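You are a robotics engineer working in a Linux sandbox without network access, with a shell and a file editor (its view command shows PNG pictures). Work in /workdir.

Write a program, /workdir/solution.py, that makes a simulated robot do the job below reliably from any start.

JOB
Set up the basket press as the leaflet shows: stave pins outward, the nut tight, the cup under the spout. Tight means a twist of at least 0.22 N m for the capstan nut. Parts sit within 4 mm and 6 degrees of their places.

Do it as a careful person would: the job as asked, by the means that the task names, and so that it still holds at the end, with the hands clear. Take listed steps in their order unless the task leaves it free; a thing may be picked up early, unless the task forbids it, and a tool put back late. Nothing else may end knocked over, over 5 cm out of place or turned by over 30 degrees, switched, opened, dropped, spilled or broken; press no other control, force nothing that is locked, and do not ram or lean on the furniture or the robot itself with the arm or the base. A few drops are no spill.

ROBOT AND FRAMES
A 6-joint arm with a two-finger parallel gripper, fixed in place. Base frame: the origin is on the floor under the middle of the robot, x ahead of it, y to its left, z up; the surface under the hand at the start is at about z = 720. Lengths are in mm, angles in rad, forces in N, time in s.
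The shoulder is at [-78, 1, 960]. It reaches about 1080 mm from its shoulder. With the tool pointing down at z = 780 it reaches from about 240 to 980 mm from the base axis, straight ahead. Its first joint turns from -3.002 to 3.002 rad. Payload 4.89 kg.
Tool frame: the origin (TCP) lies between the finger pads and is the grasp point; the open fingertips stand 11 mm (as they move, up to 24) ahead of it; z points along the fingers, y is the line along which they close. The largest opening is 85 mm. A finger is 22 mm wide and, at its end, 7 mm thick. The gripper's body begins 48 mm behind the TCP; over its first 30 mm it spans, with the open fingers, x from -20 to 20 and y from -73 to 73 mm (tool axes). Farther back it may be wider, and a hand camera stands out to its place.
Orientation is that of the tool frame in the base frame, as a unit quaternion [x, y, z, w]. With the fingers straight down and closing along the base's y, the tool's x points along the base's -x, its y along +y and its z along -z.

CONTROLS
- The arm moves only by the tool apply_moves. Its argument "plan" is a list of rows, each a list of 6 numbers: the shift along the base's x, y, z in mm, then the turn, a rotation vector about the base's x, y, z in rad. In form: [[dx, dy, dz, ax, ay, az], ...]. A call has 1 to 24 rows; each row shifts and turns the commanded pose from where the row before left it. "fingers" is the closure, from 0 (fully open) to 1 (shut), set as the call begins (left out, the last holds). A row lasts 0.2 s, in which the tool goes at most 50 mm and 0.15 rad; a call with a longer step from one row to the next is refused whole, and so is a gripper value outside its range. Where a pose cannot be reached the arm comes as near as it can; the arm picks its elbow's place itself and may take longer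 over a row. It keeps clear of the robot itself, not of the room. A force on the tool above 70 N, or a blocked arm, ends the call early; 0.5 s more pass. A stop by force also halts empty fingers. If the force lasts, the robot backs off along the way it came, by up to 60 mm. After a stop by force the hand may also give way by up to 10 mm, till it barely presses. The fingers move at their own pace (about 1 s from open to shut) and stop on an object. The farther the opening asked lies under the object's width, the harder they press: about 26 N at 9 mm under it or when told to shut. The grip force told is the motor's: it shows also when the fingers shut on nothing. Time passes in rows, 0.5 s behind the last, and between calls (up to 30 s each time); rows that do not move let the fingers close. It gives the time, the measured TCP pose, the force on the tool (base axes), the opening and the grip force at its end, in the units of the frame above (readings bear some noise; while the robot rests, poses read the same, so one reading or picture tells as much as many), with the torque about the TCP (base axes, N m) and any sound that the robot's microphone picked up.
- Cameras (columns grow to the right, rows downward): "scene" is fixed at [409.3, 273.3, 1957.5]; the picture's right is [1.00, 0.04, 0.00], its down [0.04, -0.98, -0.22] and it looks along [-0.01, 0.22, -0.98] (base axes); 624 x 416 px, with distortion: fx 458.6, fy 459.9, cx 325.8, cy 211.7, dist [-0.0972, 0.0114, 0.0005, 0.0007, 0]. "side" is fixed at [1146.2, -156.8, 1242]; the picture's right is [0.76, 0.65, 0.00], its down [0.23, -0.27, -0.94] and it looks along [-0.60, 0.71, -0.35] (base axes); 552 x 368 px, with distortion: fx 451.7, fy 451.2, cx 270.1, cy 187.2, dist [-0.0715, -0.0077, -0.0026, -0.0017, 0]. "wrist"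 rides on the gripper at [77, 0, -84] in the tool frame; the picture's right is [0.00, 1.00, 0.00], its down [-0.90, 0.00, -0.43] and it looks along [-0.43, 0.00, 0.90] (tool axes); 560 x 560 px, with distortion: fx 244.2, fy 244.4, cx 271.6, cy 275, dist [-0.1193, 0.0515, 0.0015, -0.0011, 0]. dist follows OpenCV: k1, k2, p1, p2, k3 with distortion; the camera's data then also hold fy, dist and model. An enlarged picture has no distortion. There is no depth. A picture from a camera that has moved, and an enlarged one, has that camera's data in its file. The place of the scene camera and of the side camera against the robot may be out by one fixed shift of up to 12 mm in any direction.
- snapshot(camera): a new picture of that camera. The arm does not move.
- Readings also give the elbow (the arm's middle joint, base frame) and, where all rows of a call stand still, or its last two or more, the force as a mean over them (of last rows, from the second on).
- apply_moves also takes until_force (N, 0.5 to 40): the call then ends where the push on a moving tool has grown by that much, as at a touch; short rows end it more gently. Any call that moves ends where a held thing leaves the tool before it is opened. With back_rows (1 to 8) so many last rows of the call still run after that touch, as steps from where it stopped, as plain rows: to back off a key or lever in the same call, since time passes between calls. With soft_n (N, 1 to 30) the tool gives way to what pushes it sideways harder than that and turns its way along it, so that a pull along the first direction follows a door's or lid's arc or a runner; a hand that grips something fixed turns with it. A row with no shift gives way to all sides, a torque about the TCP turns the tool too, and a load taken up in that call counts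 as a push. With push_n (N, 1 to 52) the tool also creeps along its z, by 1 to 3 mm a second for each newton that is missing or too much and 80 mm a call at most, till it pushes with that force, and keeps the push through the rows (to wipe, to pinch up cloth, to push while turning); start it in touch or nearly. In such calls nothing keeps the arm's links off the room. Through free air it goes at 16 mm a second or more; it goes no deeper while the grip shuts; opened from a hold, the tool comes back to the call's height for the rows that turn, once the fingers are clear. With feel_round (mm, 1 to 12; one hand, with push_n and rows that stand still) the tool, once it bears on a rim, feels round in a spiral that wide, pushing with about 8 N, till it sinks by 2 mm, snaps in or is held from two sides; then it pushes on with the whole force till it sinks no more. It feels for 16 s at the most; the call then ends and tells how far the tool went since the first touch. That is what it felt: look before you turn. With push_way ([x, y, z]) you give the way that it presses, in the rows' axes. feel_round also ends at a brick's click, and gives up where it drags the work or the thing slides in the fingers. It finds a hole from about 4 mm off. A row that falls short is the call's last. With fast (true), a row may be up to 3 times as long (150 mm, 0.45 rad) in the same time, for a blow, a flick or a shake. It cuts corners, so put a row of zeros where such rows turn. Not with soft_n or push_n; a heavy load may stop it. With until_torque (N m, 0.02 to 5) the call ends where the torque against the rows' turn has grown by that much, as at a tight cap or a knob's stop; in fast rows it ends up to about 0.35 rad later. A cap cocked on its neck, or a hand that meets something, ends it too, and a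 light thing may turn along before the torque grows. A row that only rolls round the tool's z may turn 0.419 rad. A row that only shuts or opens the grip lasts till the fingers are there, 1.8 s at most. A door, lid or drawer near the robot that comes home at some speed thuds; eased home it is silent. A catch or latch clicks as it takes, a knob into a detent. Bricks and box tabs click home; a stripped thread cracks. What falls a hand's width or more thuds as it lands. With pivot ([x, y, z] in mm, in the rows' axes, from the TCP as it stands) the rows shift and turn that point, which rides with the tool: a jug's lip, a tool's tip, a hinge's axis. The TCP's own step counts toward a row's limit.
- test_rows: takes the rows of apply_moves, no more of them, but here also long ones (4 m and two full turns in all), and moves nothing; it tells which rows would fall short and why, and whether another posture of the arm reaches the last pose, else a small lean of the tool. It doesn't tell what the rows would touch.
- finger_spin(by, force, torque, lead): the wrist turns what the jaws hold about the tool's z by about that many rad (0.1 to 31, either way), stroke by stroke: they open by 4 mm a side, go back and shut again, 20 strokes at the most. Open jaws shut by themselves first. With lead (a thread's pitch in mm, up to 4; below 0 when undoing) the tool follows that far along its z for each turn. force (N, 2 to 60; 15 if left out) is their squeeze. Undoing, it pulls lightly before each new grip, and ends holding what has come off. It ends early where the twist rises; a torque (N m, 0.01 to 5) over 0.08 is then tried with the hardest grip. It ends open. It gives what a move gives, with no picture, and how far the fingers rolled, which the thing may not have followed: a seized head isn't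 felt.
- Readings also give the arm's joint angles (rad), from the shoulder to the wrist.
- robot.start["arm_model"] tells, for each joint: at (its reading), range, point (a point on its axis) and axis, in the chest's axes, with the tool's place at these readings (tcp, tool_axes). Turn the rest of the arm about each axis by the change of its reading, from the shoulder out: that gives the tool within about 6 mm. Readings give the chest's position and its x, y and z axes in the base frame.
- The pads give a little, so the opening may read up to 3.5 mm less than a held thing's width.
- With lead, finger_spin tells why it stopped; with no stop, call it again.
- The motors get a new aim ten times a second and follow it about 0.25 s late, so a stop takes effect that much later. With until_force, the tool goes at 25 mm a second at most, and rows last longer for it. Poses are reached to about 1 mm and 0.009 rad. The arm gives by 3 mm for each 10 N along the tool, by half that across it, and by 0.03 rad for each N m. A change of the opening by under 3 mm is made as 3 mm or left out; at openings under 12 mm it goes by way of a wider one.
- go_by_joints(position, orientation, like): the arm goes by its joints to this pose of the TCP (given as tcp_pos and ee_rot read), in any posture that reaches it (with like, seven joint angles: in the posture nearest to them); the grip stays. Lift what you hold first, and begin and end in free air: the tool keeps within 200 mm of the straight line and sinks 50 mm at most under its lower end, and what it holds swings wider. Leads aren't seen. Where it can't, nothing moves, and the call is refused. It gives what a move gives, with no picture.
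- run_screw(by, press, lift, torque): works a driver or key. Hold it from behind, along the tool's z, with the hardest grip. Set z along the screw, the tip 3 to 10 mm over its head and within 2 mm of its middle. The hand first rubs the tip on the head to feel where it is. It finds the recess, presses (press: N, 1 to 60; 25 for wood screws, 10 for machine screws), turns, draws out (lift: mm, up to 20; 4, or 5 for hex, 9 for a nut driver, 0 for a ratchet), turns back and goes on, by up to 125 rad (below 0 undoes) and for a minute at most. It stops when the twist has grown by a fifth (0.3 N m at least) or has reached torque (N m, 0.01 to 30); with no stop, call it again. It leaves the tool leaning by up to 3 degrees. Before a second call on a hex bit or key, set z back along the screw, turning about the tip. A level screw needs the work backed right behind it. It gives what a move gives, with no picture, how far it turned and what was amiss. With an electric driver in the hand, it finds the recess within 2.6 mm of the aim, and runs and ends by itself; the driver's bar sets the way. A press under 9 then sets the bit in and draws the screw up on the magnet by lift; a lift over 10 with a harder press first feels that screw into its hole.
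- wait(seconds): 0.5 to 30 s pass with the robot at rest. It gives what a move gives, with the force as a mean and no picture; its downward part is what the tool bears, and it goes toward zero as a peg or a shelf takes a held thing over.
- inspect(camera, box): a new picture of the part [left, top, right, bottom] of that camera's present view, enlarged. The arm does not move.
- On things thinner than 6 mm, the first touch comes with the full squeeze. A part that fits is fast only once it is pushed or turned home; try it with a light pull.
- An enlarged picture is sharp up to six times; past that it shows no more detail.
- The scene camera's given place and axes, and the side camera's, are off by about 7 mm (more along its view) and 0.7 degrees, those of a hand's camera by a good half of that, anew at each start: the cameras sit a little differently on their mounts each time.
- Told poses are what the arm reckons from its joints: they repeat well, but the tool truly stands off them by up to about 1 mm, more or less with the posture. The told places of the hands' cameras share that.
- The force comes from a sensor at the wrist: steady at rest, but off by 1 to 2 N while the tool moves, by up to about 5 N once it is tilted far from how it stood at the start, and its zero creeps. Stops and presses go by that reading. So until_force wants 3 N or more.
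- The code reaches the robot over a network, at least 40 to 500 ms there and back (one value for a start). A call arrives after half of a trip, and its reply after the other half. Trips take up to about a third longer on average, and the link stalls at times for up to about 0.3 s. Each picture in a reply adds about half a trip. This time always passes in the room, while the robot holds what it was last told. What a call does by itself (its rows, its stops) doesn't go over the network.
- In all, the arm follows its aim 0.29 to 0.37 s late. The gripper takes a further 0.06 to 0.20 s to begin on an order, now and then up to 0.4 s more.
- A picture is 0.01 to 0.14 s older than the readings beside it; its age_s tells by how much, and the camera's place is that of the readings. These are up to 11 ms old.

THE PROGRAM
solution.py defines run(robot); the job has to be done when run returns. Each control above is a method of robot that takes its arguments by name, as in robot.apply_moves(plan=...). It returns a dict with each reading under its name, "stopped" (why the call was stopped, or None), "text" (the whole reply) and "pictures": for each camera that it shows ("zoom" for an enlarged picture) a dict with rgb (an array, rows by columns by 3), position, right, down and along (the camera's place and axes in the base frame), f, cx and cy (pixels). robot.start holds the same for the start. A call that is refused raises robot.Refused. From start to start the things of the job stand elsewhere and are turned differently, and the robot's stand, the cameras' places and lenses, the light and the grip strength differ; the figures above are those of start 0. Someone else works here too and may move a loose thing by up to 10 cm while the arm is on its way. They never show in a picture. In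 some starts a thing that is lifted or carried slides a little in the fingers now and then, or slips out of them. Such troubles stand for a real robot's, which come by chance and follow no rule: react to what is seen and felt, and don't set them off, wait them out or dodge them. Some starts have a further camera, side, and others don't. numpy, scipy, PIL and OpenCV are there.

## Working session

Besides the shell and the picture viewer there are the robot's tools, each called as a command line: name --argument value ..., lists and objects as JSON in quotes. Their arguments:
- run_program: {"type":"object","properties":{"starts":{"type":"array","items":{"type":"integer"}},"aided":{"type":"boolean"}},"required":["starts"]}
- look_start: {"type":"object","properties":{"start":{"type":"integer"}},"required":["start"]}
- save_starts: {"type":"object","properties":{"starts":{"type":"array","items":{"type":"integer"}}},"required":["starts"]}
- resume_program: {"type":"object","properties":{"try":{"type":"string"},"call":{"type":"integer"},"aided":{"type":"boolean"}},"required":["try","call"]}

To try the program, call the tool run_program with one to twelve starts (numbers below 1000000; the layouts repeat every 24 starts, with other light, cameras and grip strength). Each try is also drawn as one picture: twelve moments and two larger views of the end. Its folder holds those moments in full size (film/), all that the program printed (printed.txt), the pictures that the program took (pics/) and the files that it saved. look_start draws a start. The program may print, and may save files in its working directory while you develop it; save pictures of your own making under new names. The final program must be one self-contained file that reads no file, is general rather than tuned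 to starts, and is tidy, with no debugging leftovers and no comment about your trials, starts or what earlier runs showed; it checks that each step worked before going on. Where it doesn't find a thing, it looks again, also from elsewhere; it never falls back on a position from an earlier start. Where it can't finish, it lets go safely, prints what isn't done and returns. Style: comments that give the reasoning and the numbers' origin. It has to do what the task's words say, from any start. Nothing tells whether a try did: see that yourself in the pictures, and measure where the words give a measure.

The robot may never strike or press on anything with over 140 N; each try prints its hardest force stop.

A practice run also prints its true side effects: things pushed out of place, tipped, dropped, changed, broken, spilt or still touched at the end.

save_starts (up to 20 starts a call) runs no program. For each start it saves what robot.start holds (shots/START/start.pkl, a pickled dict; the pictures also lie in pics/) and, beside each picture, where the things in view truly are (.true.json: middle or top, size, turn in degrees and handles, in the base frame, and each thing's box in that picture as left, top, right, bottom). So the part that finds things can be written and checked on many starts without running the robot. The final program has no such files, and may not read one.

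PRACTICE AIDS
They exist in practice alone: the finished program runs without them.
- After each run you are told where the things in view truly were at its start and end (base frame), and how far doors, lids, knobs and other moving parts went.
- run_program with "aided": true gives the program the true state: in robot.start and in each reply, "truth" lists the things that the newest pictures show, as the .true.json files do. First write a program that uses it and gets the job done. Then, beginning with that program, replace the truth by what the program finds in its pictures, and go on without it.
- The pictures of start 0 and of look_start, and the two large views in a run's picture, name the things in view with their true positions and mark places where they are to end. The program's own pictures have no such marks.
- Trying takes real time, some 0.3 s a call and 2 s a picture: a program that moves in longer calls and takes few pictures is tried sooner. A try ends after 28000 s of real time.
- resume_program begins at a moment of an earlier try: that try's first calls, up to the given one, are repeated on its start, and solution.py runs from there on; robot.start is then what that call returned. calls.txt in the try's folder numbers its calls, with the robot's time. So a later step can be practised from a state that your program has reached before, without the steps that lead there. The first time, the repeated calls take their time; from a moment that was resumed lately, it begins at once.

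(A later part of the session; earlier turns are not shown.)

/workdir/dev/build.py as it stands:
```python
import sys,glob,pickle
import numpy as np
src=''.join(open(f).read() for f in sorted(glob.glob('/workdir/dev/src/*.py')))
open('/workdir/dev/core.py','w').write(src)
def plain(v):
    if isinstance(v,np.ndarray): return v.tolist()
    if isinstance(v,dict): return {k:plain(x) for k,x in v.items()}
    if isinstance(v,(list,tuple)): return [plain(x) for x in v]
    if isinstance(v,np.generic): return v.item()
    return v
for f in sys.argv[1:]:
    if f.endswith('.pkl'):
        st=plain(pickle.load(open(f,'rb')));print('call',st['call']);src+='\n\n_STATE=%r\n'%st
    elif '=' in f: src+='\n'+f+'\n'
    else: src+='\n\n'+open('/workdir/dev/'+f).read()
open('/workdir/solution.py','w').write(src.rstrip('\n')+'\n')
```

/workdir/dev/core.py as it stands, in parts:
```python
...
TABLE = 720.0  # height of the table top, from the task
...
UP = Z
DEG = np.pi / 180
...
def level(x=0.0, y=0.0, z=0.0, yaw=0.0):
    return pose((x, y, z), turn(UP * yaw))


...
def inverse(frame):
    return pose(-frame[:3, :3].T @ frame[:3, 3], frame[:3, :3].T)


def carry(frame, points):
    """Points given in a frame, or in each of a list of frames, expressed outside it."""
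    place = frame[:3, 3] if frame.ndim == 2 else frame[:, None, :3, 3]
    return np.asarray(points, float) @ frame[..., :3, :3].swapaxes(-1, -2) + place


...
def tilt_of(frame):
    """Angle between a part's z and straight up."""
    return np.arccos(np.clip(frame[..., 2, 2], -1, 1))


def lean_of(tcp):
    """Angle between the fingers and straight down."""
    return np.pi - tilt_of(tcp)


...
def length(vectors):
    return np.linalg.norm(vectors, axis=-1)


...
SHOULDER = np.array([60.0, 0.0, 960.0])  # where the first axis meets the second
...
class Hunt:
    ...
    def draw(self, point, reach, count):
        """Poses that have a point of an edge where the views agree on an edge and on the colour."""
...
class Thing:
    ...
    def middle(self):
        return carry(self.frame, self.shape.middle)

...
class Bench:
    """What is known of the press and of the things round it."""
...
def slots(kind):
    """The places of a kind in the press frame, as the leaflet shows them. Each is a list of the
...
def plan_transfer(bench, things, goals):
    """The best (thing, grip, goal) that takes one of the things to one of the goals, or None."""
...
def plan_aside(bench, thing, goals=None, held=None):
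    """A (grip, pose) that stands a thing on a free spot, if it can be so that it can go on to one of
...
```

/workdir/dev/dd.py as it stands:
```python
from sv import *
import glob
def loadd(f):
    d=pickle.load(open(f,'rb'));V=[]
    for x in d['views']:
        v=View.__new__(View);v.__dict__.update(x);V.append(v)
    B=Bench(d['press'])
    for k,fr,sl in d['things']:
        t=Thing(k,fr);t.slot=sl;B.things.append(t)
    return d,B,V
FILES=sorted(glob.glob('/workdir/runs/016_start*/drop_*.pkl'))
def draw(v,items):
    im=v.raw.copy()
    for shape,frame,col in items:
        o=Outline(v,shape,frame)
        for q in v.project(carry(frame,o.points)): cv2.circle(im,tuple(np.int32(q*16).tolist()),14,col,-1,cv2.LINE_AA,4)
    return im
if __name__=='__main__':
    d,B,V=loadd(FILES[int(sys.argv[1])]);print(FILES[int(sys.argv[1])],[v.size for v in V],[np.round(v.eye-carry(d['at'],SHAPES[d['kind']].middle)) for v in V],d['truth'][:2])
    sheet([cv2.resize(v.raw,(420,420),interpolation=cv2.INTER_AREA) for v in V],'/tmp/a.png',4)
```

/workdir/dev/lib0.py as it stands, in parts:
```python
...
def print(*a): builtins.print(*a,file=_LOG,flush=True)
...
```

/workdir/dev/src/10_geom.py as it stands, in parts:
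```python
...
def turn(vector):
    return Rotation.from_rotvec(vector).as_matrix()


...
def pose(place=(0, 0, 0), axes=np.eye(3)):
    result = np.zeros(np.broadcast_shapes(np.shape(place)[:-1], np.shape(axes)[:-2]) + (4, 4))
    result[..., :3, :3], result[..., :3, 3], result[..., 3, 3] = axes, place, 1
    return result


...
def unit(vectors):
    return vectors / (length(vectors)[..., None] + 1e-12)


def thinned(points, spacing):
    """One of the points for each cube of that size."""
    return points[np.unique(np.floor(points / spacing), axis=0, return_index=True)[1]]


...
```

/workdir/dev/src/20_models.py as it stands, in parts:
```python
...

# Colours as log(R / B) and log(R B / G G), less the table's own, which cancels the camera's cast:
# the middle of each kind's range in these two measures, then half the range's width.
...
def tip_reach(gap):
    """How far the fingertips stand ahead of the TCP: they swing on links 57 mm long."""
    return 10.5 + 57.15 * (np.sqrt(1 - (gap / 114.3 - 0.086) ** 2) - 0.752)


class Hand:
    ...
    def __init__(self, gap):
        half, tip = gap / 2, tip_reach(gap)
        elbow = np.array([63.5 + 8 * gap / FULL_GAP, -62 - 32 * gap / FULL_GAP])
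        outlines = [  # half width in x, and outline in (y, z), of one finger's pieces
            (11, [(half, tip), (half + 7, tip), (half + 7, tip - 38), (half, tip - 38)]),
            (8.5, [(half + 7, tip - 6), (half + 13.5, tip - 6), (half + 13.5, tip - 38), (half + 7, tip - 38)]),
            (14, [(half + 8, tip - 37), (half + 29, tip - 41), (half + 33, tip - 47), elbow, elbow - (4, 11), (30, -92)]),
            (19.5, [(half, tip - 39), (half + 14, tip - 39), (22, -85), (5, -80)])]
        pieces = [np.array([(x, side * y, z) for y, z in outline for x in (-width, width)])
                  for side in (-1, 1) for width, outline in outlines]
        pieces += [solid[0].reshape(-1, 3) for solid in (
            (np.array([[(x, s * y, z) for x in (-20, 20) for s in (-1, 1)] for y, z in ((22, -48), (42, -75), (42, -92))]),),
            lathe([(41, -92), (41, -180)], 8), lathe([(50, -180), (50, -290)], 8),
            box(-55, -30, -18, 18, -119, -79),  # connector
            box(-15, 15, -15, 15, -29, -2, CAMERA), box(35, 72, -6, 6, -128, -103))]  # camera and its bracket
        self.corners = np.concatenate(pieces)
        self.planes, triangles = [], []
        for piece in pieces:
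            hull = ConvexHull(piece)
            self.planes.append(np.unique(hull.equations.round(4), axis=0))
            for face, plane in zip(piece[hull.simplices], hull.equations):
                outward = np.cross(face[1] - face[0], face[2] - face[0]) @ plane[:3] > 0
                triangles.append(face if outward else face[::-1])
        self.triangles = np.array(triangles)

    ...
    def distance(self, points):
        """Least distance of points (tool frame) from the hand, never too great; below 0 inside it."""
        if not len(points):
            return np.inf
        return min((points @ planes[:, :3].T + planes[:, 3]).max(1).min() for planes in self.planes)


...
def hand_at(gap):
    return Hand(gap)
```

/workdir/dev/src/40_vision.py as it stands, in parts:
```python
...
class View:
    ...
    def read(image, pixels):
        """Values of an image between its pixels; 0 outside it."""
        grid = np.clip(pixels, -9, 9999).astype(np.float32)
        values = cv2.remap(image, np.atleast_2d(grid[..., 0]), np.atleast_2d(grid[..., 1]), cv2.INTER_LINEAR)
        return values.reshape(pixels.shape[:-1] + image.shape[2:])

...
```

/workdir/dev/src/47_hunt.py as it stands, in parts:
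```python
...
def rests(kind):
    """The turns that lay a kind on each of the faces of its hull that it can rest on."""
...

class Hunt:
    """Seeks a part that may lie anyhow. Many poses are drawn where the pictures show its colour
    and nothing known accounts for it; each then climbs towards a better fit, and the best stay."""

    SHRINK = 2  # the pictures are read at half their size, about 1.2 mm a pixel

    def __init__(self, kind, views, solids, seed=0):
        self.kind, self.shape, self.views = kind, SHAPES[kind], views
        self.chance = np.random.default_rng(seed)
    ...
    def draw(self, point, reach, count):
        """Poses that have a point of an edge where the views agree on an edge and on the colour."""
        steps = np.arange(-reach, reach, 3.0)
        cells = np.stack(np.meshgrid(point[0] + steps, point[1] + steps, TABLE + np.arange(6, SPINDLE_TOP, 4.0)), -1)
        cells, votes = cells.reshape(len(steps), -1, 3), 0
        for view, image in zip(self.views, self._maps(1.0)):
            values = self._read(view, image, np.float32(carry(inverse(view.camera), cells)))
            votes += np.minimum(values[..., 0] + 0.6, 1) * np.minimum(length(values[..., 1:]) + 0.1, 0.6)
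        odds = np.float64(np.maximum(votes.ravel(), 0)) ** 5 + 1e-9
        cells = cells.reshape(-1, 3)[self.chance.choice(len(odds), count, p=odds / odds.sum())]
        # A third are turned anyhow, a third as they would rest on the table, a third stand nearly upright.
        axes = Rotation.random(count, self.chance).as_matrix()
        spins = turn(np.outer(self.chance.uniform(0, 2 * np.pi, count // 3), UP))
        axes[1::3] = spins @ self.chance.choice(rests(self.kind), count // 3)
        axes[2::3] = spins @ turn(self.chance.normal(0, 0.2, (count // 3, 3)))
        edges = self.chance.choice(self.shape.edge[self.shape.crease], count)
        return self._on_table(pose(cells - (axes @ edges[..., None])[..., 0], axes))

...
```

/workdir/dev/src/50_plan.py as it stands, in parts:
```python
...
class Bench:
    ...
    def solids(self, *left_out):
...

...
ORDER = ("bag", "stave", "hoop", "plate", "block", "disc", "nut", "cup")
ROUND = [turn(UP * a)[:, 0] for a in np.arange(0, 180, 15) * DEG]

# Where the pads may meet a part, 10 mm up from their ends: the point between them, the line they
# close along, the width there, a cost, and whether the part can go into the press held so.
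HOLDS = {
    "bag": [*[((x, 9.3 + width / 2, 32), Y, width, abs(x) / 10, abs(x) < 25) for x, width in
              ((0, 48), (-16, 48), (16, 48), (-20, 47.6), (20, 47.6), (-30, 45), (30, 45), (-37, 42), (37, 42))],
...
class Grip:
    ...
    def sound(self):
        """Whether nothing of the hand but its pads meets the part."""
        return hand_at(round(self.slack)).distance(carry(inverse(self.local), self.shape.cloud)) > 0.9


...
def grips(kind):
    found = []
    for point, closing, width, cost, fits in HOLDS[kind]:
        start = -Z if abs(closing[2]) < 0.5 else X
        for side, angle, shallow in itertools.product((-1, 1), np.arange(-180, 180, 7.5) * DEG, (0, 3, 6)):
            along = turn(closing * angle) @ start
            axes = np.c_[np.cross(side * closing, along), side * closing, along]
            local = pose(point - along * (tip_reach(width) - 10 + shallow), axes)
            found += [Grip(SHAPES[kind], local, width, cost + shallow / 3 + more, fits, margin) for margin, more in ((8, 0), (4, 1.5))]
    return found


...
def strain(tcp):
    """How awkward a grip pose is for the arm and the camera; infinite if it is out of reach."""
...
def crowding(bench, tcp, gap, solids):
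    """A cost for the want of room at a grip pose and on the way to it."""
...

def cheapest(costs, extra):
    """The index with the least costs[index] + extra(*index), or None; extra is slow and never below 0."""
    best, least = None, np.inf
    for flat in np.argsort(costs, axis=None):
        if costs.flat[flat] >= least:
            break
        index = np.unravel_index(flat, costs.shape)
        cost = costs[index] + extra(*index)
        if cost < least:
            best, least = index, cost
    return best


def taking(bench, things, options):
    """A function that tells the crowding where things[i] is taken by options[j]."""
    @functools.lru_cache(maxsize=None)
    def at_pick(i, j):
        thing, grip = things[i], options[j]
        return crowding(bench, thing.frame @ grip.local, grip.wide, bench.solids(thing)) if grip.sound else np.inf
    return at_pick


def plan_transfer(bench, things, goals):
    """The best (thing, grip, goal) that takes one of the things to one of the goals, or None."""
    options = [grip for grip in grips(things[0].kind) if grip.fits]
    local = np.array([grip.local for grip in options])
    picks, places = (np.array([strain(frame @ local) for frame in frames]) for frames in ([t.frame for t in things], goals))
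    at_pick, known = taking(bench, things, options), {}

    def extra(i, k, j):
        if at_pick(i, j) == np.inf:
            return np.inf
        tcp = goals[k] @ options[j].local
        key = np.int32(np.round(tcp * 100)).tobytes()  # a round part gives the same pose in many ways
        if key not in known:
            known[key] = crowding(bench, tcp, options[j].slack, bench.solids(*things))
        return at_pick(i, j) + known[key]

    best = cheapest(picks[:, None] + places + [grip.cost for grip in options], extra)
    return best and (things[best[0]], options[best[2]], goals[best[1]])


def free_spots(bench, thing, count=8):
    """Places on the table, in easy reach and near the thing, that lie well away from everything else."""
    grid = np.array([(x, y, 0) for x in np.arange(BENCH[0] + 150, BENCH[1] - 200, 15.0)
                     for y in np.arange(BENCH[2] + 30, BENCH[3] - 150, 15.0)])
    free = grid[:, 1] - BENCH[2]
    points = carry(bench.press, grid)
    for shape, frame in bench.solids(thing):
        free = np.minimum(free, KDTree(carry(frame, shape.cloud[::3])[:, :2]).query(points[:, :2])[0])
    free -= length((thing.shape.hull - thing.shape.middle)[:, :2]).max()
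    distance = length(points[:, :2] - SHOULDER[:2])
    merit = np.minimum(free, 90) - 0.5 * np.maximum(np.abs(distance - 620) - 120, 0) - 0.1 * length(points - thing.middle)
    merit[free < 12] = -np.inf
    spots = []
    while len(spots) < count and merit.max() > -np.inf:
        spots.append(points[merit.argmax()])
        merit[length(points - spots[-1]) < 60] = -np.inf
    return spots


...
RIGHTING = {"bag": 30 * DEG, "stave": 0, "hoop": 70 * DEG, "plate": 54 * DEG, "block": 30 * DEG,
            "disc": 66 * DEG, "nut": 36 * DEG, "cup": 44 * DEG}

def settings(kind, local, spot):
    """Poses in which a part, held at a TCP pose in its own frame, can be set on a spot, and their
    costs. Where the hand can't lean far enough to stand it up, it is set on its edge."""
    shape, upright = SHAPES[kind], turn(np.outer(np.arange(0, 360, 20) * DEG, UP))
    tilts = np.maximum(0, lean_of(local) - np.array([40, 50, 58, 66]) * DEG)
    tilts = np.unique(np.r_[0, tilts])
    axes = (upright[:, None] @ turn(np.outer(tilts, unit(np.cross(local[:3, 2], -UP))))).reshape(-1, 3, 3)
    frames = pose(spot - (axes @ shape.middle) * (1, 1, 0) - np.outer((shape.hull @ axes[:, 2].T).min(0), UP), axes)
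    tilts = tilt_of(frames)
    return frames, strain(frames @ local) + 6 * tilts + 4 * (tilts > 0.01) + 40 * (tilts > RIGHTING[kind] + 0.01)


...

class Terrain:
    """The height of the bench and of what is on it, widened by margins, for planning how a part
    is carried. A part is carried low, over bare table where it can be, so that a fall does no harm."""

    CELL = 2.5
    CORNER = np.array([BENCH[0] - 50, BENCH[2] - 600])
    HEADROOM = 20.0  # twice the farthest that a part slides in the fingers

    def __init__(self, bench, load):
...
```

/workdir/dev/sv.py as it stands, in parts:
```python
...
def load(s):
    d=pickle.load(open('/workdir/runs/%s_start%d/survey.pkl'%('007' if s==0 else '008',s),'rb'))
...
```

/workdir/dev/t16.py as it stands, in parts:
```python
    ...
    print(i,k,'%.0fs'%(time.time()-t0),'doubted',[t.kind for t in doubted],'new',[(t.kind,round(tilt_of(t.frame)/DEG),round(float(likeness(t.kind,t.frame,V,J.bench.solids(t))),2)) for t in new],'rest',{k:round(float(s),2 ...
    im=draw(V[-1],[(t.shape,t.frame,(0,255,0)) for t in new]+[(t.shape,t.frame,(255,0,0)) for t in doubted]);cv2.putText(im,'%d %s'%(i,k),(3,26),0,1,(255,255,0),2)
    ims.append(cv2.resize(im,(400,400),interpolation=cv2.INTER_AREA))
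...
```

```bash
cd /workdir/dev; python3 - <<'EOF'
s=open('t16.py').read()
s=s.replace("    im=draw(","    pickle.dump(dict(press=B.press,things=[(t.kind,t.frame,t in new) for t in J.bench.things]),open('/workdir/dev/drops/%02d.pkl'%i,'wb'))\n    im=draw(")
open('t16.py','w').write(s)
EOF
mkdir -p drops; export OMP_NUM_THREADS=1 OPENBLAS_NUM_THREADS=1; (python3 t16.py 3 > /tmp/o3; python3 t16.py 7 >/tmp/o7) 2>&1 & (python3 t16.py 6 > /tmp/o6;python3 t16.py 8 >/tmp/o8) 2>&1; wait; cat /tmp/o3 /tmp/o6 /tmp/o7 /tmp/o8 | grep -E "MISS|rest \{'|hoop"
cat > t19.py <<'EOF'
from sv import *
import time
for i in map(int,sys.argv[1:]):
    d=pickle.load(open('drops/%02d.pkl'%i,'rb'));B=Bench(d['press']);B.things=[Thing(k,f) for k,f,n in d['things']]
    for t,(_,_,n) in zip(B.things,d['things']):
        if not n or t.standing: continue
        t0=time.time();goals=[B.press@s for a in slots(t.kind) for s in a]
        a=tilt_of(t.frame)<25*DEG and plan_transfer(B,[t],goals)
        r=None if a else plan_aside(B,t,goals)
        print(i,t.kind,carry(inverse(B.press),t.middle).round(),'r %.0f'%length(t.middle[:2]-SHOULDER[:2]),'tilt %.0f'%(tilt_of(t.frame)/DEG),'up',t.frame[2,:3].round(1),'DIRECT' if a else 'NONE' if not r else 'aside lean %.0f -> %.0f, set tilt %.0f w %.0f'%(lean_of(t.frame@r[0].local)/DEG,lean_of(r[1]@r[0].local)/DEG,tilt_of(r[1])/DEG,r[0].width),'%.0fs'%(time.time()-t0),flush=True)
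EOF
python3 t19.py $(seq 0 21) > /tmp/p1 2>&1 & python3 t19.py $(seq 22 43) > /tmp/p2 2>&1; wait; cat /tmp/p1 /tmp/p2
```

```text
15 plate 21s doubted ['stave', 'stave'] new [('plate', 10, 0.8), ('stave', 83, 0.73)] rest {'stave': 0.37} MISS [(('stave', 830.0, 76.0, 728.0), 90)]
16 stave 10s doubted [] new [('stave', 90, 0.58)] rest {'stave': 0.2}  
22 hoop 27s doubted ['nut'] new [('hoop', 33, 0.7), ('nut', 14, 0.51)] rest {}  
30 stave 14s doubted [] new [('stave', 90, 0.76)] rest {'disc': -0.03}  
31 nut 38s doubted ['bag', 'stave'] new [('stave', 90, 0.72), ('bag', 2, 0.63), ('nut', 179, 0.57)] rest {'disc': -0.25}  
32 cup 11s doubted [] new [('cup', 87, 0.73)] rest {'disc': 0.31}  
40 stave 6s doubted [] new [('stave', 90, 0.6)] rest {} MISS [(('stave', 432.0, -127.0, 727.0), 84)]
41 nut 23s doubted ['stave', 'stave'] new [('stave', 7, 0.67)] rest {'stave': 0.02, 'nut': 0.08} MISS [(('stave', 547.0, -200.0, 733.0), 90), (('bag', 562.0, -175.0, 753.0), 43)]
43 hoop 32s doubted ['cup', 'stave'] new [('hoop', 37, 0.77), ('cup', 0, 0.67), ('stave', 31, 0.56)] rest {}  
0 stave [-152.  138.   10.] r 762 tilt 84 up [ 0.  -1.   0.1] aside lean 46 -> 37, set tilt 0 w 34 4s
1 bag [-25. -67. 115.] r 649 tilt 0 up [-0. -0.  1.] DIRECT 3s
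2 stave [  0. 165.  10.] r 854 tilt 84 up [ 0.  -1.   0.1] aside lean 9 -> 40, set tilt 35 w 34 8s
3 stave [-185. -144.    5.] r 494 tilt 90 up [ 0.  1. -0.] aside lean 1 -> 40, set tilt 50 w 34 5s
3 stave [-158.  -30.    5.] r 607 tilt 90 up [0. 1. 0.] NONE 6s
4 plate [271. -50.  14.] r 878 tilt 180 up [ 0.  0. -1.] aside lean 45 -> 40, set tilt 95 w 50 2s
6 block [ -73. -156.   13.] r 550 tilt 89 up [ 0. -1.  0.] aside lean 16 -> 40, set tilt 50 w 30 5s
7 stave [-63. 175.  10.] r 832 tilt 84 up [-0.  -1.   0.1] aside lean 16 -> 68, set tilt 0 w 34 14s
7 stave [-121.  278.   11.] r 904 tilt 84 up [-0.  -1.   0.1] aside lean 6 -> 40, set tilt 50 w 34 2s
7 stave [-188.  160.   16.] r 770 tilt 96 up [-0.4  0.9 -0.1] aside lean 22 -> 40, set tilt 57 w 34 5s
7 stave [-333.  161.   15.] r 737 tilt 82 up [-0.1 -1.   0.1] aside lean 31 -> 52, set tilt 0 w 34 2s
7 disc [-128.  143.    9.] r 776 tilt 179 up [-0. -0. -1.] aside lean 52 -> 66, set tilt 61 w 60 9s
8 stave [-74. 181.  10.] r 833 tilt 84 up [-0.  -1.   0.1] aside lean 16 -> 68, set tilt 0 w 34 13s
8 stave [-31. 150.  18.] r 826 tilt 96 up [-0.1  1.  -0.1] aside lean 3 -> 40, set tilt 57 w 34 3s
8 stave [-184.  156.   14.] r 768 tilt 90 up [-0.6  0.8  0. ] NONE 5s
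9 nut [-418.  152.   16.] r 721 tilt 90 up [-0.1  1.  -0. ] aside lean 22 -> 40, set tilt 50 w 27 1s
10 cup [217.  18.  25.] r 879 tilt 87 up [ 0.9 -0.4  0.1] NONE 6s
11 stave [-116.  196.    5.] r 692 tilt 90 up [ 0.  1. -0.] aside lean 8 -> 40, set tilt 42 w 34 7s
12 bag [-52.  62. 113.] r 615 tilt 4 up [ 0.1 -0.   1. ] DIRECT 3s
13 stave [-111. -117.   17.] r 443 tilt 90 up [ 1. -0. -0.] aside lean 23 -> 68, set tilt 0 w 10 2s
14 stave [-168.  104.   23.] r 587 tilt 67 up [ 0.  -0.9  0.4] aside lean 30 -> 38, set tilt 0 w 34 2s
15 plate [ 33. 169.  23.] r 751 tilt 10 up [ 0.2 -0.   1. ] DIRECT 3s
15 stave [-28. 169.  10.] r 715 tilt 83 up [ 0.  -1.   0.1] aside lean 22 -> 40, set tilt 65 w 34 4s
16 stave [-368.  174.   17.] r 596 tilt 90 up [ 1. -0.  0.] aside lean 37 -> 52, set tilt 0 w 10 2s
17 stave [-153. -110.   10.] r 418 tilt 84 up [ 0.  -1.   0.1] NONE 6s
17 stave [ 54. 181.   4.] r 774 tilt 90 up [0. 1. 0.] aside lean 1 -> 40, set tilt 50 w 34 8s
17 block [-62. -40. 105.] r 531 tilt 1 up [-0. -0.  1.] DIRECT 3s
18 bag [-15.  38. 113.] r 621 tilt 1 up [-0. -0.  1.] DIRECT 2s
18 disc [-17. 217.   8.] r 760 tilt 178 up [-0. -0. -1.] aside lean 9 -> 40, set tilt 132 w 60 24s
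18 stave [-42. 152.  10.] r 693 tilt 83 up [-0.  -1.   0.1] aside lean 14 -> 40, set tilt 57 w 34 4s
18 stave [-150.  121.   12.] r 610 tilt 90 up [-0.5 -0.9 -0. ] NONE 7s
19 stave [-46. 187.  23.] r 720 tilt 89 up [-0.  1.  0.] aside lean 21 -> 68, set tilt 0 w 34 16s
19 disc [-17. 216.   9.] r 760 tilt 178 up [ 0.  0. -1.] NONE 22s
20 plate [ 45. 167.  24.] r 757 tilt 0 up [-0.  0.  1.] DIRECT 3s
20 nut [-74. 163.  18.] r 684 tilt 15 up [ 0.1 -0.2  1. ] NONE 7s
20 stave [-22. 145.  11.] r 699 tilt 86 up [-0.2 -1.   0.1] NONE 7s
20 stave [-55. 199.  17.] r 724 tilt 90 up [-1.  0. -0.] NONE 9s
21 cup [255.  40.  25.] r 829 tilt 87 up [ 0.9 -0.4  0.1] aside lean 40 -> 53, set tilt 0 w 54 4s
22 hoop [  7.  52. 117.] r 646 tilt 33 up [0.1 0.5 0.8] aside lean 33 -> 0, set tilt 0 w 12 2s
22 nut [-75. 164.  18.] r 684 tilt 14 up [ 0.1 -0.2  1. ] NONE 7s
23 stave [-160.  -23.   17.] r 684 tilt 90 up [-1. -0.  0.] aside lean 7 -> 40, set tilt 42 w 10 5s
24 bag [-17.  59. 116.] r 704 tilt 1 up [-0. -0.  1.] DIRECT 3s
25 stave [-283. -119.    5.] r 680 tilt 90 up [-0.  1. -0.] aside lean 1 -> 40, set tilt 50 w 34 5s
26 stave [-127. -146.   10.] r 562 tilt 84 up [ 0.  -1.   0.1] aside lean 24 -> 60, set tilt 0 w 34 3s
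26 stave [-167.  -45.   17.] r 669 tilt 90 up [-1. -0.  0.] aside lean 30 -> 60, set tilt 0 w 10 6s
27 plate [ -6. -39. 104.] r 608 tilt 0 up [ 0. -0.  1.] DIRECT 2s
28 stave [185. -69.  16.] r 549 tilt 101 up [-0.1 -1.  -0.2] aside lean 41 -> 60, set tilt 0 w 34 2s
29 stave [194. -67.  15.] r 551 tilt 97 up [-0.1 -1.  -0.1] aside lean 38 -> 60, set tilt 0 w 34 2s
30 stave [ -5. 178.   5.] r 816 tilt 90 up [ 0.  1. -0.] aside lean 8 -> 40, set tilt 42 w 34 6s
31 stave [-150.  -35.    5.] r 669 tilt 90 up [-0.  1. -0.] NONE 7s
31 bag [-19.  62. 114.] r 708 tilt 2 up [-0.  0.  1.] DIRECT 3s
31 nut [-162.   72.   12.] r 769 tilt 179 up [ 0. -0. -1.] NONE 3s
32 cup [275.  24.  25.] r 649 tilt 87 up [-0.6  0.8  0.1] aside lean 35 -> 53, set tilt 0 w 54 2s
33 stave [ -0. 127.   5.] r 708 tilt 90 up [-0.  1. -0.] NONE 8s
34 bag [-286.   33.   32.] r 536 tilt 39 up [ 0.1 -0.6  0.8] aside lean 38 -> 7, set tilt 0 w 42 13s
35 stave [-169.  -13.   14.] r 514 tilt 90 up [-0.6  0.8 -0. ] NONE 9s
35 stave [-124.    1.   44.] r 542 tilt 30 up [-0.  -0.5  0.9] aside lean 7 -> 38, set tilt 0 w 34 3s
36 plate [  2. -49. 104.] r 559 tilt 0 up [-0. -0.  1.] DIRECT 1s
37 stave [-194. -126.   10.] r 399 tilt 84 up [-0.  -1.   0.1] NONE 6s
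38 block [ 129. -140.   21.] r 583 tilt 8 up [-0.1  0.   1. ] DIRECT 4s
40 stave [ -91. -116.   11.] r 452 tilt 90 up [ 0.4  0.9 -0. ] NONE 5s
41 stave [-108.   -5.   49.] r 543 tilt 7 up [-0.  -0.1  1. ] aside lean 31 -> 38, set tilt 0 w 34 12s
42 nut [ 47. 294.  42.] r 879 tilt 133 up [-0.1  0.7 -0.7] NONE 2s
42 stave [-77.  90. 116.] r 642 tilt 162 up [-0.3 -0.1 -0.9] aside lean 42 -> 40, set tilt 80 w 10 1s
43 hoop [ 13. 153.  55.] r 738 tilt 37 up [-0.1 -0.6  0.8] aside lean 36 -> 8, set tilt 0 w 12 2s
43 stave [-112.   -6.   57.] r 540 tilt 31 up [-0.4 -0.3  0.9] NONE 9s
```

```bash
cd /workdir/dev; python3 - <<'EOF'
s=open('src/20_models.py').read()
s=s.replace('''# Colours as log''','''ROUND = [turn(UP * a)[:, 0] for a in np.arange(0, 180, 15) * DEG]
# The ways, in a part's frame, that point down when it rests on the table other than upright.
RESTS = {"bag": [-Y], "stave": [-Y, X, -X, (0, 1, -0.102)], "hoop": [], "plate": [-Y, Z], "block": [Y, -Y],
         "disc": [Z], "nut": [Y, -Y, Z], "cup": [Z, *(side * way - 0.088 * Z for way in ROUND[::2] for side in (-1, 1))]}

# Colours as log''')
open('src/20_models.py','w').write(s)

s=open('src/10_geom.py').read()
s=s.replace('''def thinned(''','''def facing_down(way):
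    """The least turn that points a way straight down."""
    return Rotation.align_vectors([-UP], [way])[0].as_matrix()


def thinned(''')
open('src/10_geom.py','w').write(s)

s=open('src/47_hunt.py').read()
s=s[s.index('class Hunt'):]
s=s.replace("self.chance.choice(rests(self.kind), count // 3)","self.chance.choice([facing_down(way) for way in [-Z, *RESTS[self.kind]]], count // 3)")
open('src/47_hunt.py','w').write(s)

s=open('src/50_plan.py').read()
s=s.replace("ROUND = [turn(UP * a)[:, 0] for a in np.arange(0, 180, 15) * DEG]\n","")
s=s.replace('''        """Whether nothing of the hand but its pads meets the part."""
        return hand_at(round(self.slack)).distance(carry(inverse(self.local), self.shape.cloud)) > 0.9
''','''        """Whether each pad has 50 square mm of the part before it, and nothing else of the hand meets it."""
        to_tool = inverse(self.local)
        (x, y, z), facing = carry(to_tool, self.shape.face).T, self.shape.normal @ to_tool[1, :3]
        padded = (np.abs(x) < 11) & (np.abs(z + 19 - tip_reach(self.width)) < 19) & (np.abs(np.abs(y) - self.width / 2) < 3)
        return (min((padded & (side * facing > 0.8)).sum() for side in (-1, 1)) >= 3
                and hand_at(round(self.slack)).distance(carry(to_tool, self.shape.cloud)) > 0.9)
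''')
s=s.replace("np.arange(-180, 180, 7.5) * DEG, (0, 3, 6)):","np.arange(-180, 180, 7.5) * DEG, range(0, 7 if fits else 14, 3)):")
a=s.index('def cheapest(');b=s.index('def taking(')
s=s[:a]+'''def cheapest(costs, extra, patience=200):
    """The index with the least costs[index] + extra(*index), or None. extra is slow and never below 0,
    so the search ends when so many further tries have brought nothing better."""
    best, least, left = None, np.inf, 25 * patience
    for flat in np.argsort(costs, axis=None):
        if costs.flat[flat] >= least or not left:
            break
        index, left = np.unravel_index(flat, costs.shape), left - 1
        cost = costs[index] + extra(*index)
        if cost < least:
            best, least, left = index, cost, patience
    return best


def grip_costs(frames, options):
    """For each pose of a part and each grip: the cost, infinite beyond reach or where the hand meets the table."""
    tcps = np.asarray(frames)[:, None] @ np.array([grip.local for grip in options])
    widths, lowest = np.array([round(grip.width) for grip in options]), np.zeros(tcps.shape[:2])
    for width in set(widths):
        lowest[:, widths == width] = (tcps[:, widths == width, 2, :3] @ hand_at(width).hull.T).min(-1)
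    clear = lowest + tcps[..., 2, 3] > TABLE + 0.9
    costs = np.full(clear.shape, np.inf)
    costs[clear] = strain(tcps[clear])
    return costs + [grip.cost for grip in options]


'''+s[b:]
a=s.index('def plan_transfer(');b=s.index('def free_spots(')
s=s[:a]+'''def plan_transfer(bench, things, goals):
    """The best (thing, grip, goal) that takes one of the things to one of the goals, or None."""
    options = [grip for grip in grips(things[0].kind) if grip.fits]
    picks, places = grip_costs([t.frame for t in things], options), grip_costs(goals, options)
    at_pick, known = taking(bench, things, options), {}

    def at_place(k, j):
        tcp = goals[k] @ options[j].local
        key = np.int32(np.round(tcp * 100)).tobytes()  # a round part gives the same pose in many ways
        if key not in known:
            known[key] = crowding(bench, tcp, options[j].slack, bench.solids(*things))
        return known[key]

    @functools.lru_cache(maxsize=None)
    def best_goal(j):
        best = cheapest(places[:, j], lambda k: at_place(k, j), 3)
        return (best[0], places[best[0], j] - places[:, j].min() + at_place(best[0], j)) if best else (None, np.inf)

    best = cheapest(picks + places.min(0), lambda i, j: at_pick(i, j) + (at_pick(i, j) < np.inf and best_goal(j)[1]))
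    return best and (things[best[0]], options[best[1]], goals[best_goal(best[1])[0]])


'''+s[b:]
a=s.index('def settings(');b=s.index('class Terrain')
s=s[:a]+'''def on_spots(shape, axes, spots):
    """Poses of a shape that is turned so, then in any way about the vertical, and touches the table on a spot."""
    axes = turn(np.outer(np.arange(0, 360, 20) * DEG, UP)) @ axes
    under = (axes @ shape.middle) * (1, 1, 0) + np.outer((shape.hull @ axes[:, 2].T).min(0), UP)
    return pose(np.array(spots)[:, None] - under, axes).reshape(-1, 4, 4)


def best_grips(bench, thing, options, costs, count):
    """Up to a count of (cost, grip) among the cheapest that have room round the thing."""
    at_pick = taking(bench, [thing], options)
    roomy = ((costs[j] + at_pick(0, j), options[j]) for j in np.argsort(costs)[:min(1500, np.isfinite(costs).sum())])
    return list(itertools.islice((entry for entry in roomy if entry[0] < np.inf), count))


def righting_grips(bench, thing, count):
    """Grips from which a thing can be stood up with the hand leaning by 66 degrees at most."""
    options = [g for g in grips(thing.kind) if lean_of(g.local) < 66 * DEG + RIGHTING[thing.kind]]
    leans = lean_of(np.array([g.local for g in options]))
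    later = (np.minimum(leans, np.maximum(leans - RIGHTING[thing.kind], 45 * DEG)) / (25 * DEG)) ** 2
    return best_grips(bench, thing, options, grip_costs([thing.frame], options)[0] + later, count)


def plan_aside(bench, thing, goals=None, held=None):
    """A (grip, pose) that stands a thing on a free spot, if it can be so that it can go on to one of
    the goals. Failing that, one that lays it where it can be stood up by a second grip.
    held is the grip by which it is in the hand already."""
    kind, shape, start = thing.kind, thing.shape, thing.frame
    spots, others, known = free_spots(bench, thing), bench.solids(thing), {}

    def choose(usable, attitudes, onward):
        choices = [(grip, frames, cost + more + grip_costs(frames, [grip])[:, 0] + np.arange(len(frames)) / 40)
                   for cost, grip in usable for axes, more in attitudes(grip) for frames in [on_spots(shape, axes, spots)]]

        def extra(i, k):
            grip, frame = choices[i][0], choices[i][1][k]
            cost = crowding(bench, frame @ grip.local, grip.slack, others)
            key = np.int32(np.round(frame * 20)).tobytes()
            if cost < np.inf and key not in known:
                thing.frame = frame
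                known[key] = onward() if len(known) < 25 else 30
                thing.frame = start
            return cost + known.get(key, 0)

        best = choices and cheapest(np.array([choice[2] for choice in choices]), extra)
        return best and (choices[best[0]][0], choices[best[0]][1][best[1]])

    def upright(grip):
        """Where the hand can't lean far enough to stand the thing up, it is set on its edge."""
        tilts = np.unique(np.r_[0, np.clip(lean_of(grip.local) - np.array([40, 50, 58, 65]) * DEG, 0, RIGHTING[kind])])
        return [(turn(unit(np.cross(grip.local[:3, 2], -UP)) * tilt), 6 * tilt + 4 * (tilt > 0)) for tilt in tilts]

    def lying(grip):
        return [(facing_down(way), 0) for way in RESTS[kind] if grip.local[:3, 2] @ way > 0.4]

    if not spots:
        return None
    plan = choose([(0, held)] if held else righting_grips(bench, thing, 30), upright,
                  lambda: 0 if goals is None or not thing.standing or plan_transfer(bench, [thing], goals) else 15)
    if plan or thing.standing:
        return plan
    known.clear()
    options = grips(kind)
    return choose([(0, held)] if held else best_grips(bench, thing, options, grip_costs([start], options)[0], 30), lying,
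                  lambda: min([cost for cost, _ in righting_grips(bench, thing, 3)] + [30]))


'''+s[b:]
open('src/50_plan.py','w').write(s)
s=open('src/20_models.py').read()
s=s.replace('''        self.corners = np.concatenate(pieces)
''','''        self.corners = np.concatenate(pieces)
        self.hull = self.corners[ConvexHull(self.corners).vertices]
''')
open('src/20_models.py','w').write(s)
EOF
python3 build.py; export OMP_NUM_THREADS=1 OPENBLAS_NUM_THREADS=1; python3 t19.py $(seq 0 21) > /tmp/p1 2>&1 & python3 t19.py $(seq 22 43) > /tmp/p2 2>&1; wait; cat /tmp/p1 /tmp/p2 | grep -v DIRECT
```

```text
0 stave [-152.  138.   10.] r 762 tilt 84 up [ 0.  -1.   0.1] aside lean 46 -> 38, set tilt 0 w 34 2s
2 stave [  0. 165.  10.] r 854 tilt 84 up [ 0.  -1.   0.1] aside lean 9 -> 9, set tilt 84 w 34 11s
3 stave [-185. -144.    5.] r 494 tilt 90 up [ 0.  1. -0.] aside lean 1 -> 0, set tilt 90 w 34 4s
3 stave [-158.  -30.    5.] r 607 tilt 90 up [0. 1. 0.] aside lean 23 -> 22, set tilt 90 w 34 5s
4 plate [271. -50.  14.] r 878 tilt 180 up [ 0.  0. -1.] aside lean 23 -> 22, set tilt 180 w 50 2s
6 block [ -73. -156.   13.] r 550 tilt 89 up [ 0. -1.  0.] aside lean 1 -> 0, set tilt 90 w 30 4s
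7 stave [-63. 175.  10.] r 832 tilt 84 up [-0.  -1.   0.1] aside lean 9 -> 9, set tilt 84 w 34 6s
7 stave [-121.  278.   11.] r 904 tilt 84 up [-0.  -1.   0.1] aside lean 14 -> 13, set tilt 84 w 34 6s
7 stave [-188.  160.   16.] r 770 tilt 96 up [-0.4  0.9 -0.1] aside lean 48 -> 53, set tilt 0 w 34 1s
7 stave [-333.  161.   15.] r 737 tilt 82 up [-0.1 -1.   0.1] aside lean 38 -> 45, set tilt 0 w 34 1s
7 disc [-128.  143.    9.] r 776 tilt 179 up [-0. -0. -1.] aside lean 52 -> 62, set tilt 66 w 60 4s
8 stave [-74. 181.  10.] r 833 tilt 84 up [-0.  -1.   0.1] aside lean 9 -> 9, set tilt 84 w 34 6s
8 stave [-31. 150.  18.] r 826 tilt 96 up [-0.1  1.  -0.1] aside lean 9 -> 15, set tilt 90 w 34 8s
8 stave [-184.  156.   14.] r 768 tilt 90 up [-0.6  0.8  0. ] NONE 0s
9 nut [-418.  152.   16.] r 721 tilt 90 up [-0.1  1.  -0. ] aside lean 1 -> 8, set tilt 90 w 27 1s
10 cup [217.  18.  25.] r 879 tilt 87 up [ 0.9 -0.4  0.1] NONE 4s
11 stave [-116.  196.    5.] r 692 tilt 90 up [ 0.  1. -0.] aside lean 8 -> 8, set tilt 90 w 34 4s
13 stave [-111. -117.   17.] r 443 tilt 90 up [ 1. -0. -0.] aside lean 45 -> 45, set tilt 0 w 10 1s
14 stave [-168.  104.   23.] r 587 tilt 67 up [ 0.  -0.9  0.4] aside lean 45 -> 22, set tilt 0 w 34 1s
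15 stave [-28. 169.  10.] r 715 tilt 83 up [ 0.  -1.   0.1] aside lean 22 -> 21, set tilt 84 w 34 12s
16 stave [-368.  174.   17.] r 596 tilt 90 up [ 1. -0.  0.] aside lean 45 -> 45, set tilt 0 w 10 1s
17 stave [-153. -110.   10.] r 418 tilt 84 up [ 0.  -1.   0.1] aside lean 6 -> 6, set tilt 84 w 34 15s
17 stave [ 54. 181.   4.] r 774 tilt 90 up [0. 1. 0.] aside lean 1 -> 0, set tilt 90 w 34 4s
18 disc [-17. 217.   8.] r 760 tilt 178 up [-0. -0. -1.] aside lean 2 -> 0, set tilt 180 w 60 12s
18 stave [-42. 152.  10.] r 693 tilt 83 up [-0.  -1.   0.1] aside lean 14 -> 13, set tilt 84 w 34 6s
18 stave [-150.  121.   12.] r 610 tilt 90 up [-0.5 -0.9 -0. ] aside lean 31 -> 6, set tilt 84 w 34 3s
19 stave [-46. 187.  23.] r 720 tilt 89 up [-0.  1.  0.] aside lean 29 -> 60, set tilt 0 w 34 5s
19 disc [-17. 216.   9.] r 760 tilt 178 up [ 0.  0. -1.] NONE 18s
20 nut [-74. 163.  18.] r 684 tilt 15 up [ 0.1 -0.2  1. ] NONE 8s
20 stave [-22. 145.  11.] r 699 tilt 86 up [-0.2 -1.   0.1] NONE 4s
20 stave [-55. 199.  17.] r 724 tilt 90 up [-1.  0. -0.] NONE 15s
21 cup [255.  40.  25.] r 829 tilt 87 up [ 0.9 -0.4  0.1] aside lean 8 -> 40, set tilt 42 w 54 1s
22 hoop [  7.  52. 117.] r 646 tilt 33 up [0.1 0.5 0.8] aside lean 33 -> 0, set tilt 0 w 12 1s
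22 nut [-75. 164.  18.] r 684 tilt 14 up [ 0.1 -0.2  1. ] NONE 9s
23 stave [-160.  -23.   17.] r 684 tilt 90 up [-1. -0.  0.] aside lean 7 -> 8, set tilt 90 w 10 12s
25 stave [-283. -119.    5.] r 680 tilt 90 up [-0.  1. -0.] aside lean 1 -> 0, set tilt 90 w 34 4s
26 stave [-127. -146.   10.] r 562 tilt 84 up [ 0.  -1.   0.1] aside lean 39 -> 45, set tilt 0 w 34 1s
26 stave [-167.  -45.   17.] r 669 tilt 90 up [-1. -0.  0.] aside lean 30 -> 60, set tilt 0 w 10 2s
28 stave [185. -69.  16.] r 549 tilt 101 up [-0.1 -1.  -0.2] aside lean 41 -> 60, set tilt 0 w 34 1s
29 stave [194. -67.  15.] r 551 tilt 97 up [-0.1 -1.  -0.1] aside lean 53 -> 45, set tilt 0 w 34 1s
30 stave [ -5. 178.   5.] r 816 tilt 90 up [ 0.  1. -0.] aside lean 8 -> 8, set tilt 90 w 34 5s
31 stave [-150.  -35.    5.] r 669 tilt 90 up [-0.  1. -0.] aside lean 30 -> 60, set tilt 0 w 34 0s
31 nut [-162.   72.   12.] r 769 tilt 179 up [ 0. -0. -1.] NONE 2s
32 cup [275.  24.  25.] r 649 tilt 87 up [-0.6  0.8  0.1] aside lean 20 -> 40, set tilt 27 w 54 1s
33 stave [ -0. 127.   5.] r 708 tilt 90 up [-0.  1. -0.] NONE 2s
34 bag [-286.   33.   32.] r 536 tilt 39 up [ 0.1 -0.6  0.8] aside lean 38 -> 8, set tilt 0 w 42 9s
35 stave [-169.  -13.   14.] r 514 tilt 90 up [-0.6  0.8 -0. ] NONE 0s
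35 stave [-124.    1.   44.] r 542 tilt 30 up [-0.  -0.5  0.9] aside lean 7 -> 38, set tilt 0 w 34 2s
37 stave [-194. -126.   10.] r 399 tilt 84 up [-0.  -1.   0.1] NONE 6s
40 stave [ -91. -116.   11.] r 452 tilt 90 up [ 0.4  0.9 -0. ] aside lean 22 -> 0, set tilt 90 w 34 3s
41 stave [-108.   -5.   49.] r 543 tilt 7 up [-0.  -0.1  1. ] aside lean 31 -> 38, set tilt 0 w 34 5s
42 nut [ 47. 294.  42.] r 879 tilt 133 up [-0.1  0.7 -0.7] NONE 4s
42 stave [-77.  90. 116.] r 642 tilt 162 up [-0.3 -0.1 -0.9] aside lean 27 -> 45, set tilt 90 w 10 3s
43 hoop [ 13. 153.  55.] r 738 tilt 37 up [-0.1 -0.6  0.8] aside lean 37 -> 0, set tilt 0 w 12 1s
43 stave [-112.   -6.   57.] r 540 tilt 31 up [-0.4 -0.3  0.9] aside lean 31 -> 0, set tilt 0 w 34 4s
```

```bash
cd /workdir/dev; python3 - <<'EOF'
s=open('src/50_plan.py').read()
a=s.index('def righting_grips(');b=s.index('def plan_aside(')
s=s[:a]+'''def tilts_left(leans):
    """For grips at these leans from a part's axis: its tilt when the hand leans as far as it can
    (for four such limits), and the cost of letting it go so."""
    tilts = np.maximum(0, np.subtract.outer(leans, np.array([40, 50, 58, 65]) * DEG))
    return tilts, 6 * tilts + 4 * (tilts > 0)


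def righting_grips(bench, thing, count):
    """The best grips from which a thing can be stood up."""
    leans = lean_of(np.array([grip.local for grip in grips(thing.kind)]))
    tilts, costs = tilts_left(leans)
    later = np.where(tilts > RIGHTING[thing.kind], np.inf, costs + ((leans[:, None] - tilts) / (25 * DEG)) ** 2).min(1)
    options = list(itertools.compress(grips(thing.kind), later < np.inf))
    return best_grips(bench, thing, options, grip_costs([thing.frame], options)[0] + later[later < np.inf], count)


'''+s[b:]
a=s.index("        tilts = np.unique(np.r_[0, np.clip(lean_of(grip");b=s.index("    def lying(")
s=s[:a]+'''        axis = unit(np.cross(grip.local[:3, 2], -UP))
        return [(turn(axis * tilt), cost) for tilt, cost in {(0, 0), *zip(*tilts_left(lean_of(grip.local)))} if tilt <= RIGHTING[kind]]

'''+s[b:]
open('src/50_plan.py','w').write(s)
EOF
cat > t20.py <<'EOF'
from sv import *
import time
GT=pickle.load(open('gt.pkl','rb'));s=int(sys.argv[1])
P,V=load(s)
for kind in ORDER:
  for way in (RESTS[kind][:2] if kind=='cup' else RESTS[kind]+([Z] if kind=='stave' else [])):
    B=Bench(P);B.things=[Thing(k,T) for k,T in GT[s] if ORDER.index(k)>ORDER.index(kind) or k=='leaflet'] if False else [Thing(k,T) for k,T in GT[s] if k not in ORDER or ORDER.index(k)>ORDER.index(kind)]
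    B.things+=[Thing('rack',P@level(-280,y)) for y in (-20.3,84.7)]
    t=Thing(kind,P@level(100,150,0));sp=free_spots(B,t,1)
    t.frame=on_spots(t.shape,facing_down(way),sp)[7];B.things.append(t);out=[];t0=time.time()
    goals=[B.press@s_ for a in slots(t.kind) for s_ in a]
    for n in range(4):
        r=plan_aside(B,t,goals)
        if not r: out.append('NONE');break
        out.append('%.0f->%.0f tilt %.0f w%.0f'%(lean_of(t.frame@r[0].local)/DEG,lean_of(r[1]@r[0].local)/DEG,tilt_of(r[1])/DEG,r[0].width));t.frame=r[1]
        if tilt_of(t.frame)<RIGHTING[kind]+.01: break
    print(kind,np.round(way,1),out,'%.0fs'%(time.time()-t0),flush=True)
EOF
python3 build.py; export OMP_NUM_THREADS=1 OPENBLAS_NUM_THREADS=1; python3 t20.py 0 > /tmp/p1 2>&1 & python3 t20.py 6 > /tmp/p2 2>&1; wait; cat /tmp/p1 /tmp/p2
```

```text
bag [-0. -1. -0.] ['0->0 tilt 90 w47', '0->0 tilt 90 w47', '0->0 tilt 90 w47', '0->0 tilt 90 w47'] 4s
stave [-0. -1. -0.] ['30->60 tilt 0 w34'] 0s
stave [1. 0. 0.] ['45->45 tilt 0 w10'] 0s
stave [-1. -0. -0.] ['52->38 tilt 0 w10'] 0s
stave [ 0.   1.  -0.1] ['47->38 tilt 0 w34'] 0s
stave [0. 0. 1.] ['NONE'] 0s
plate [-0. -1. -0.] ['8->40 tilt 50 w28'] 1s
plate [0. 0. 1.] ['0->0 tilt 180 w50', '0->0 tilt 180 w50', '0->0 tilt 180 w50', '0->0 tilt 180 w50'] 2s
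block [0. 1. 0.] ['0->0 tilt 90 w30', '0->0 tilt 90 w30', '0->0 tilt 90 w30', '0->0 tilt 90 w30'] 3s
block [-0. -1. -0.] ['0->0 tilt 90 w30', '0->0 tilt 90 w30', '0->0 tilt 90 w30', '0->0 tilt 90 w30'] 3s
disc [0. 0. 1.] ['52->65 tilt 62 w60'] 1s
nut [0. 1. 0.] ['0->0 tilt 90 w27', '0->0 tilt 90 w27', '0->0 tilt 90 w27', '0->0 tilt 90 w27'] 2s
nut [-0. -1. -0.] ['0->0 tilt 90 w27', '0->0 tilt 90 w27', '0->0 tilt 90 w27', '0->0 tilt 90 w27'] 2s
nut [0. 0. 1.] ['0->0 tilt 180 w32', '0->0 tilt 180 w32', '0->0 tilt 180 w32', '0->0 tilt 180 w32'] 1s
cup [0. 0. 1.] ['0->0 tilt 180 w54', '0->0 tilt 180 w54', '0->0 tilt 180 w54', '0->0 tilt 180 w54'] 2s
cup [-1.  -0.  -0.1] ['47->38 tilt 0 w54'] 1s
bag [-0. -1. -0.] ['0->0 tilt 90 w47', '0->0 tilt 90 w47', '0->0 tilt 90 w47', '0->0 tilt 90 w47'] 12s
stave [-0. -1. -0.] ['30->60 tilt 0 w34'] 0s
stave [1. 0. 0.] ['52->38 tilt 0 w10'] 0s
stave [-1. -0. -0.] ['45->45 tilt 0 w10'] 0s
stave [ 0.   1.  -0.1] ['24->60 tilt 0 w34'] 2s
stave [0. 0. 1.] ['NONE'] 0s
plate [-0. -1. -0.] ['8->40 tilt 50 w28'] 1s
plate [0. 0. 1.] ['0->0 tilt 180 w50', '0->0 tilt 180 w50', '0->0 tilt 180 w50', '0->0 tilt 180 w50'] 6s
block [0. 1. 0.] ['0->0 tilt 90 w30', '0->0 tilt 90 w30', '0->0 tilt 90 w30', '0->0 tilt 90 w30'] 10s
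block [-0. -1. -0.] ['0->0 tilt 90 w30', '0->0 tilt 90 w30', '0->0 tilt 90 w30', '0->0 tilt 90 w30'] 8s
disc [0. 0. 1.] ['52->65 tilt 62 w60'] 1s
nut [0. 1. 0.] ['0->0 tilt 90 w27', '0->0 tilt 90 w27', '0->0 tilt 90 w27', '0->0 tilt 90 w27'] 8s
nut [-0. -1. -0.] ['0->0 tilt 90 w27', '0->0 tilt 90 w27', '0->0 tilt 90 w27', '0->0 tilt 90 w27'] 8s
nut [0. 0. 1.] ['0->0 tilt 180 w32', '0->0 tilt 180 w32', '0->0 tilt 180 w32', '0->0 tilt 180 w32'] 5s
cup [0. 0. 1.] ['7->7 tilt 180 w54', '0->0 tilt 180 w54', '0->0 tilt 180 w54', '0->0 tilt 180 w54'] 6s
cup [-1.  -0.  -0.1] ['47->38 tilt 0 w54'] 1s
```

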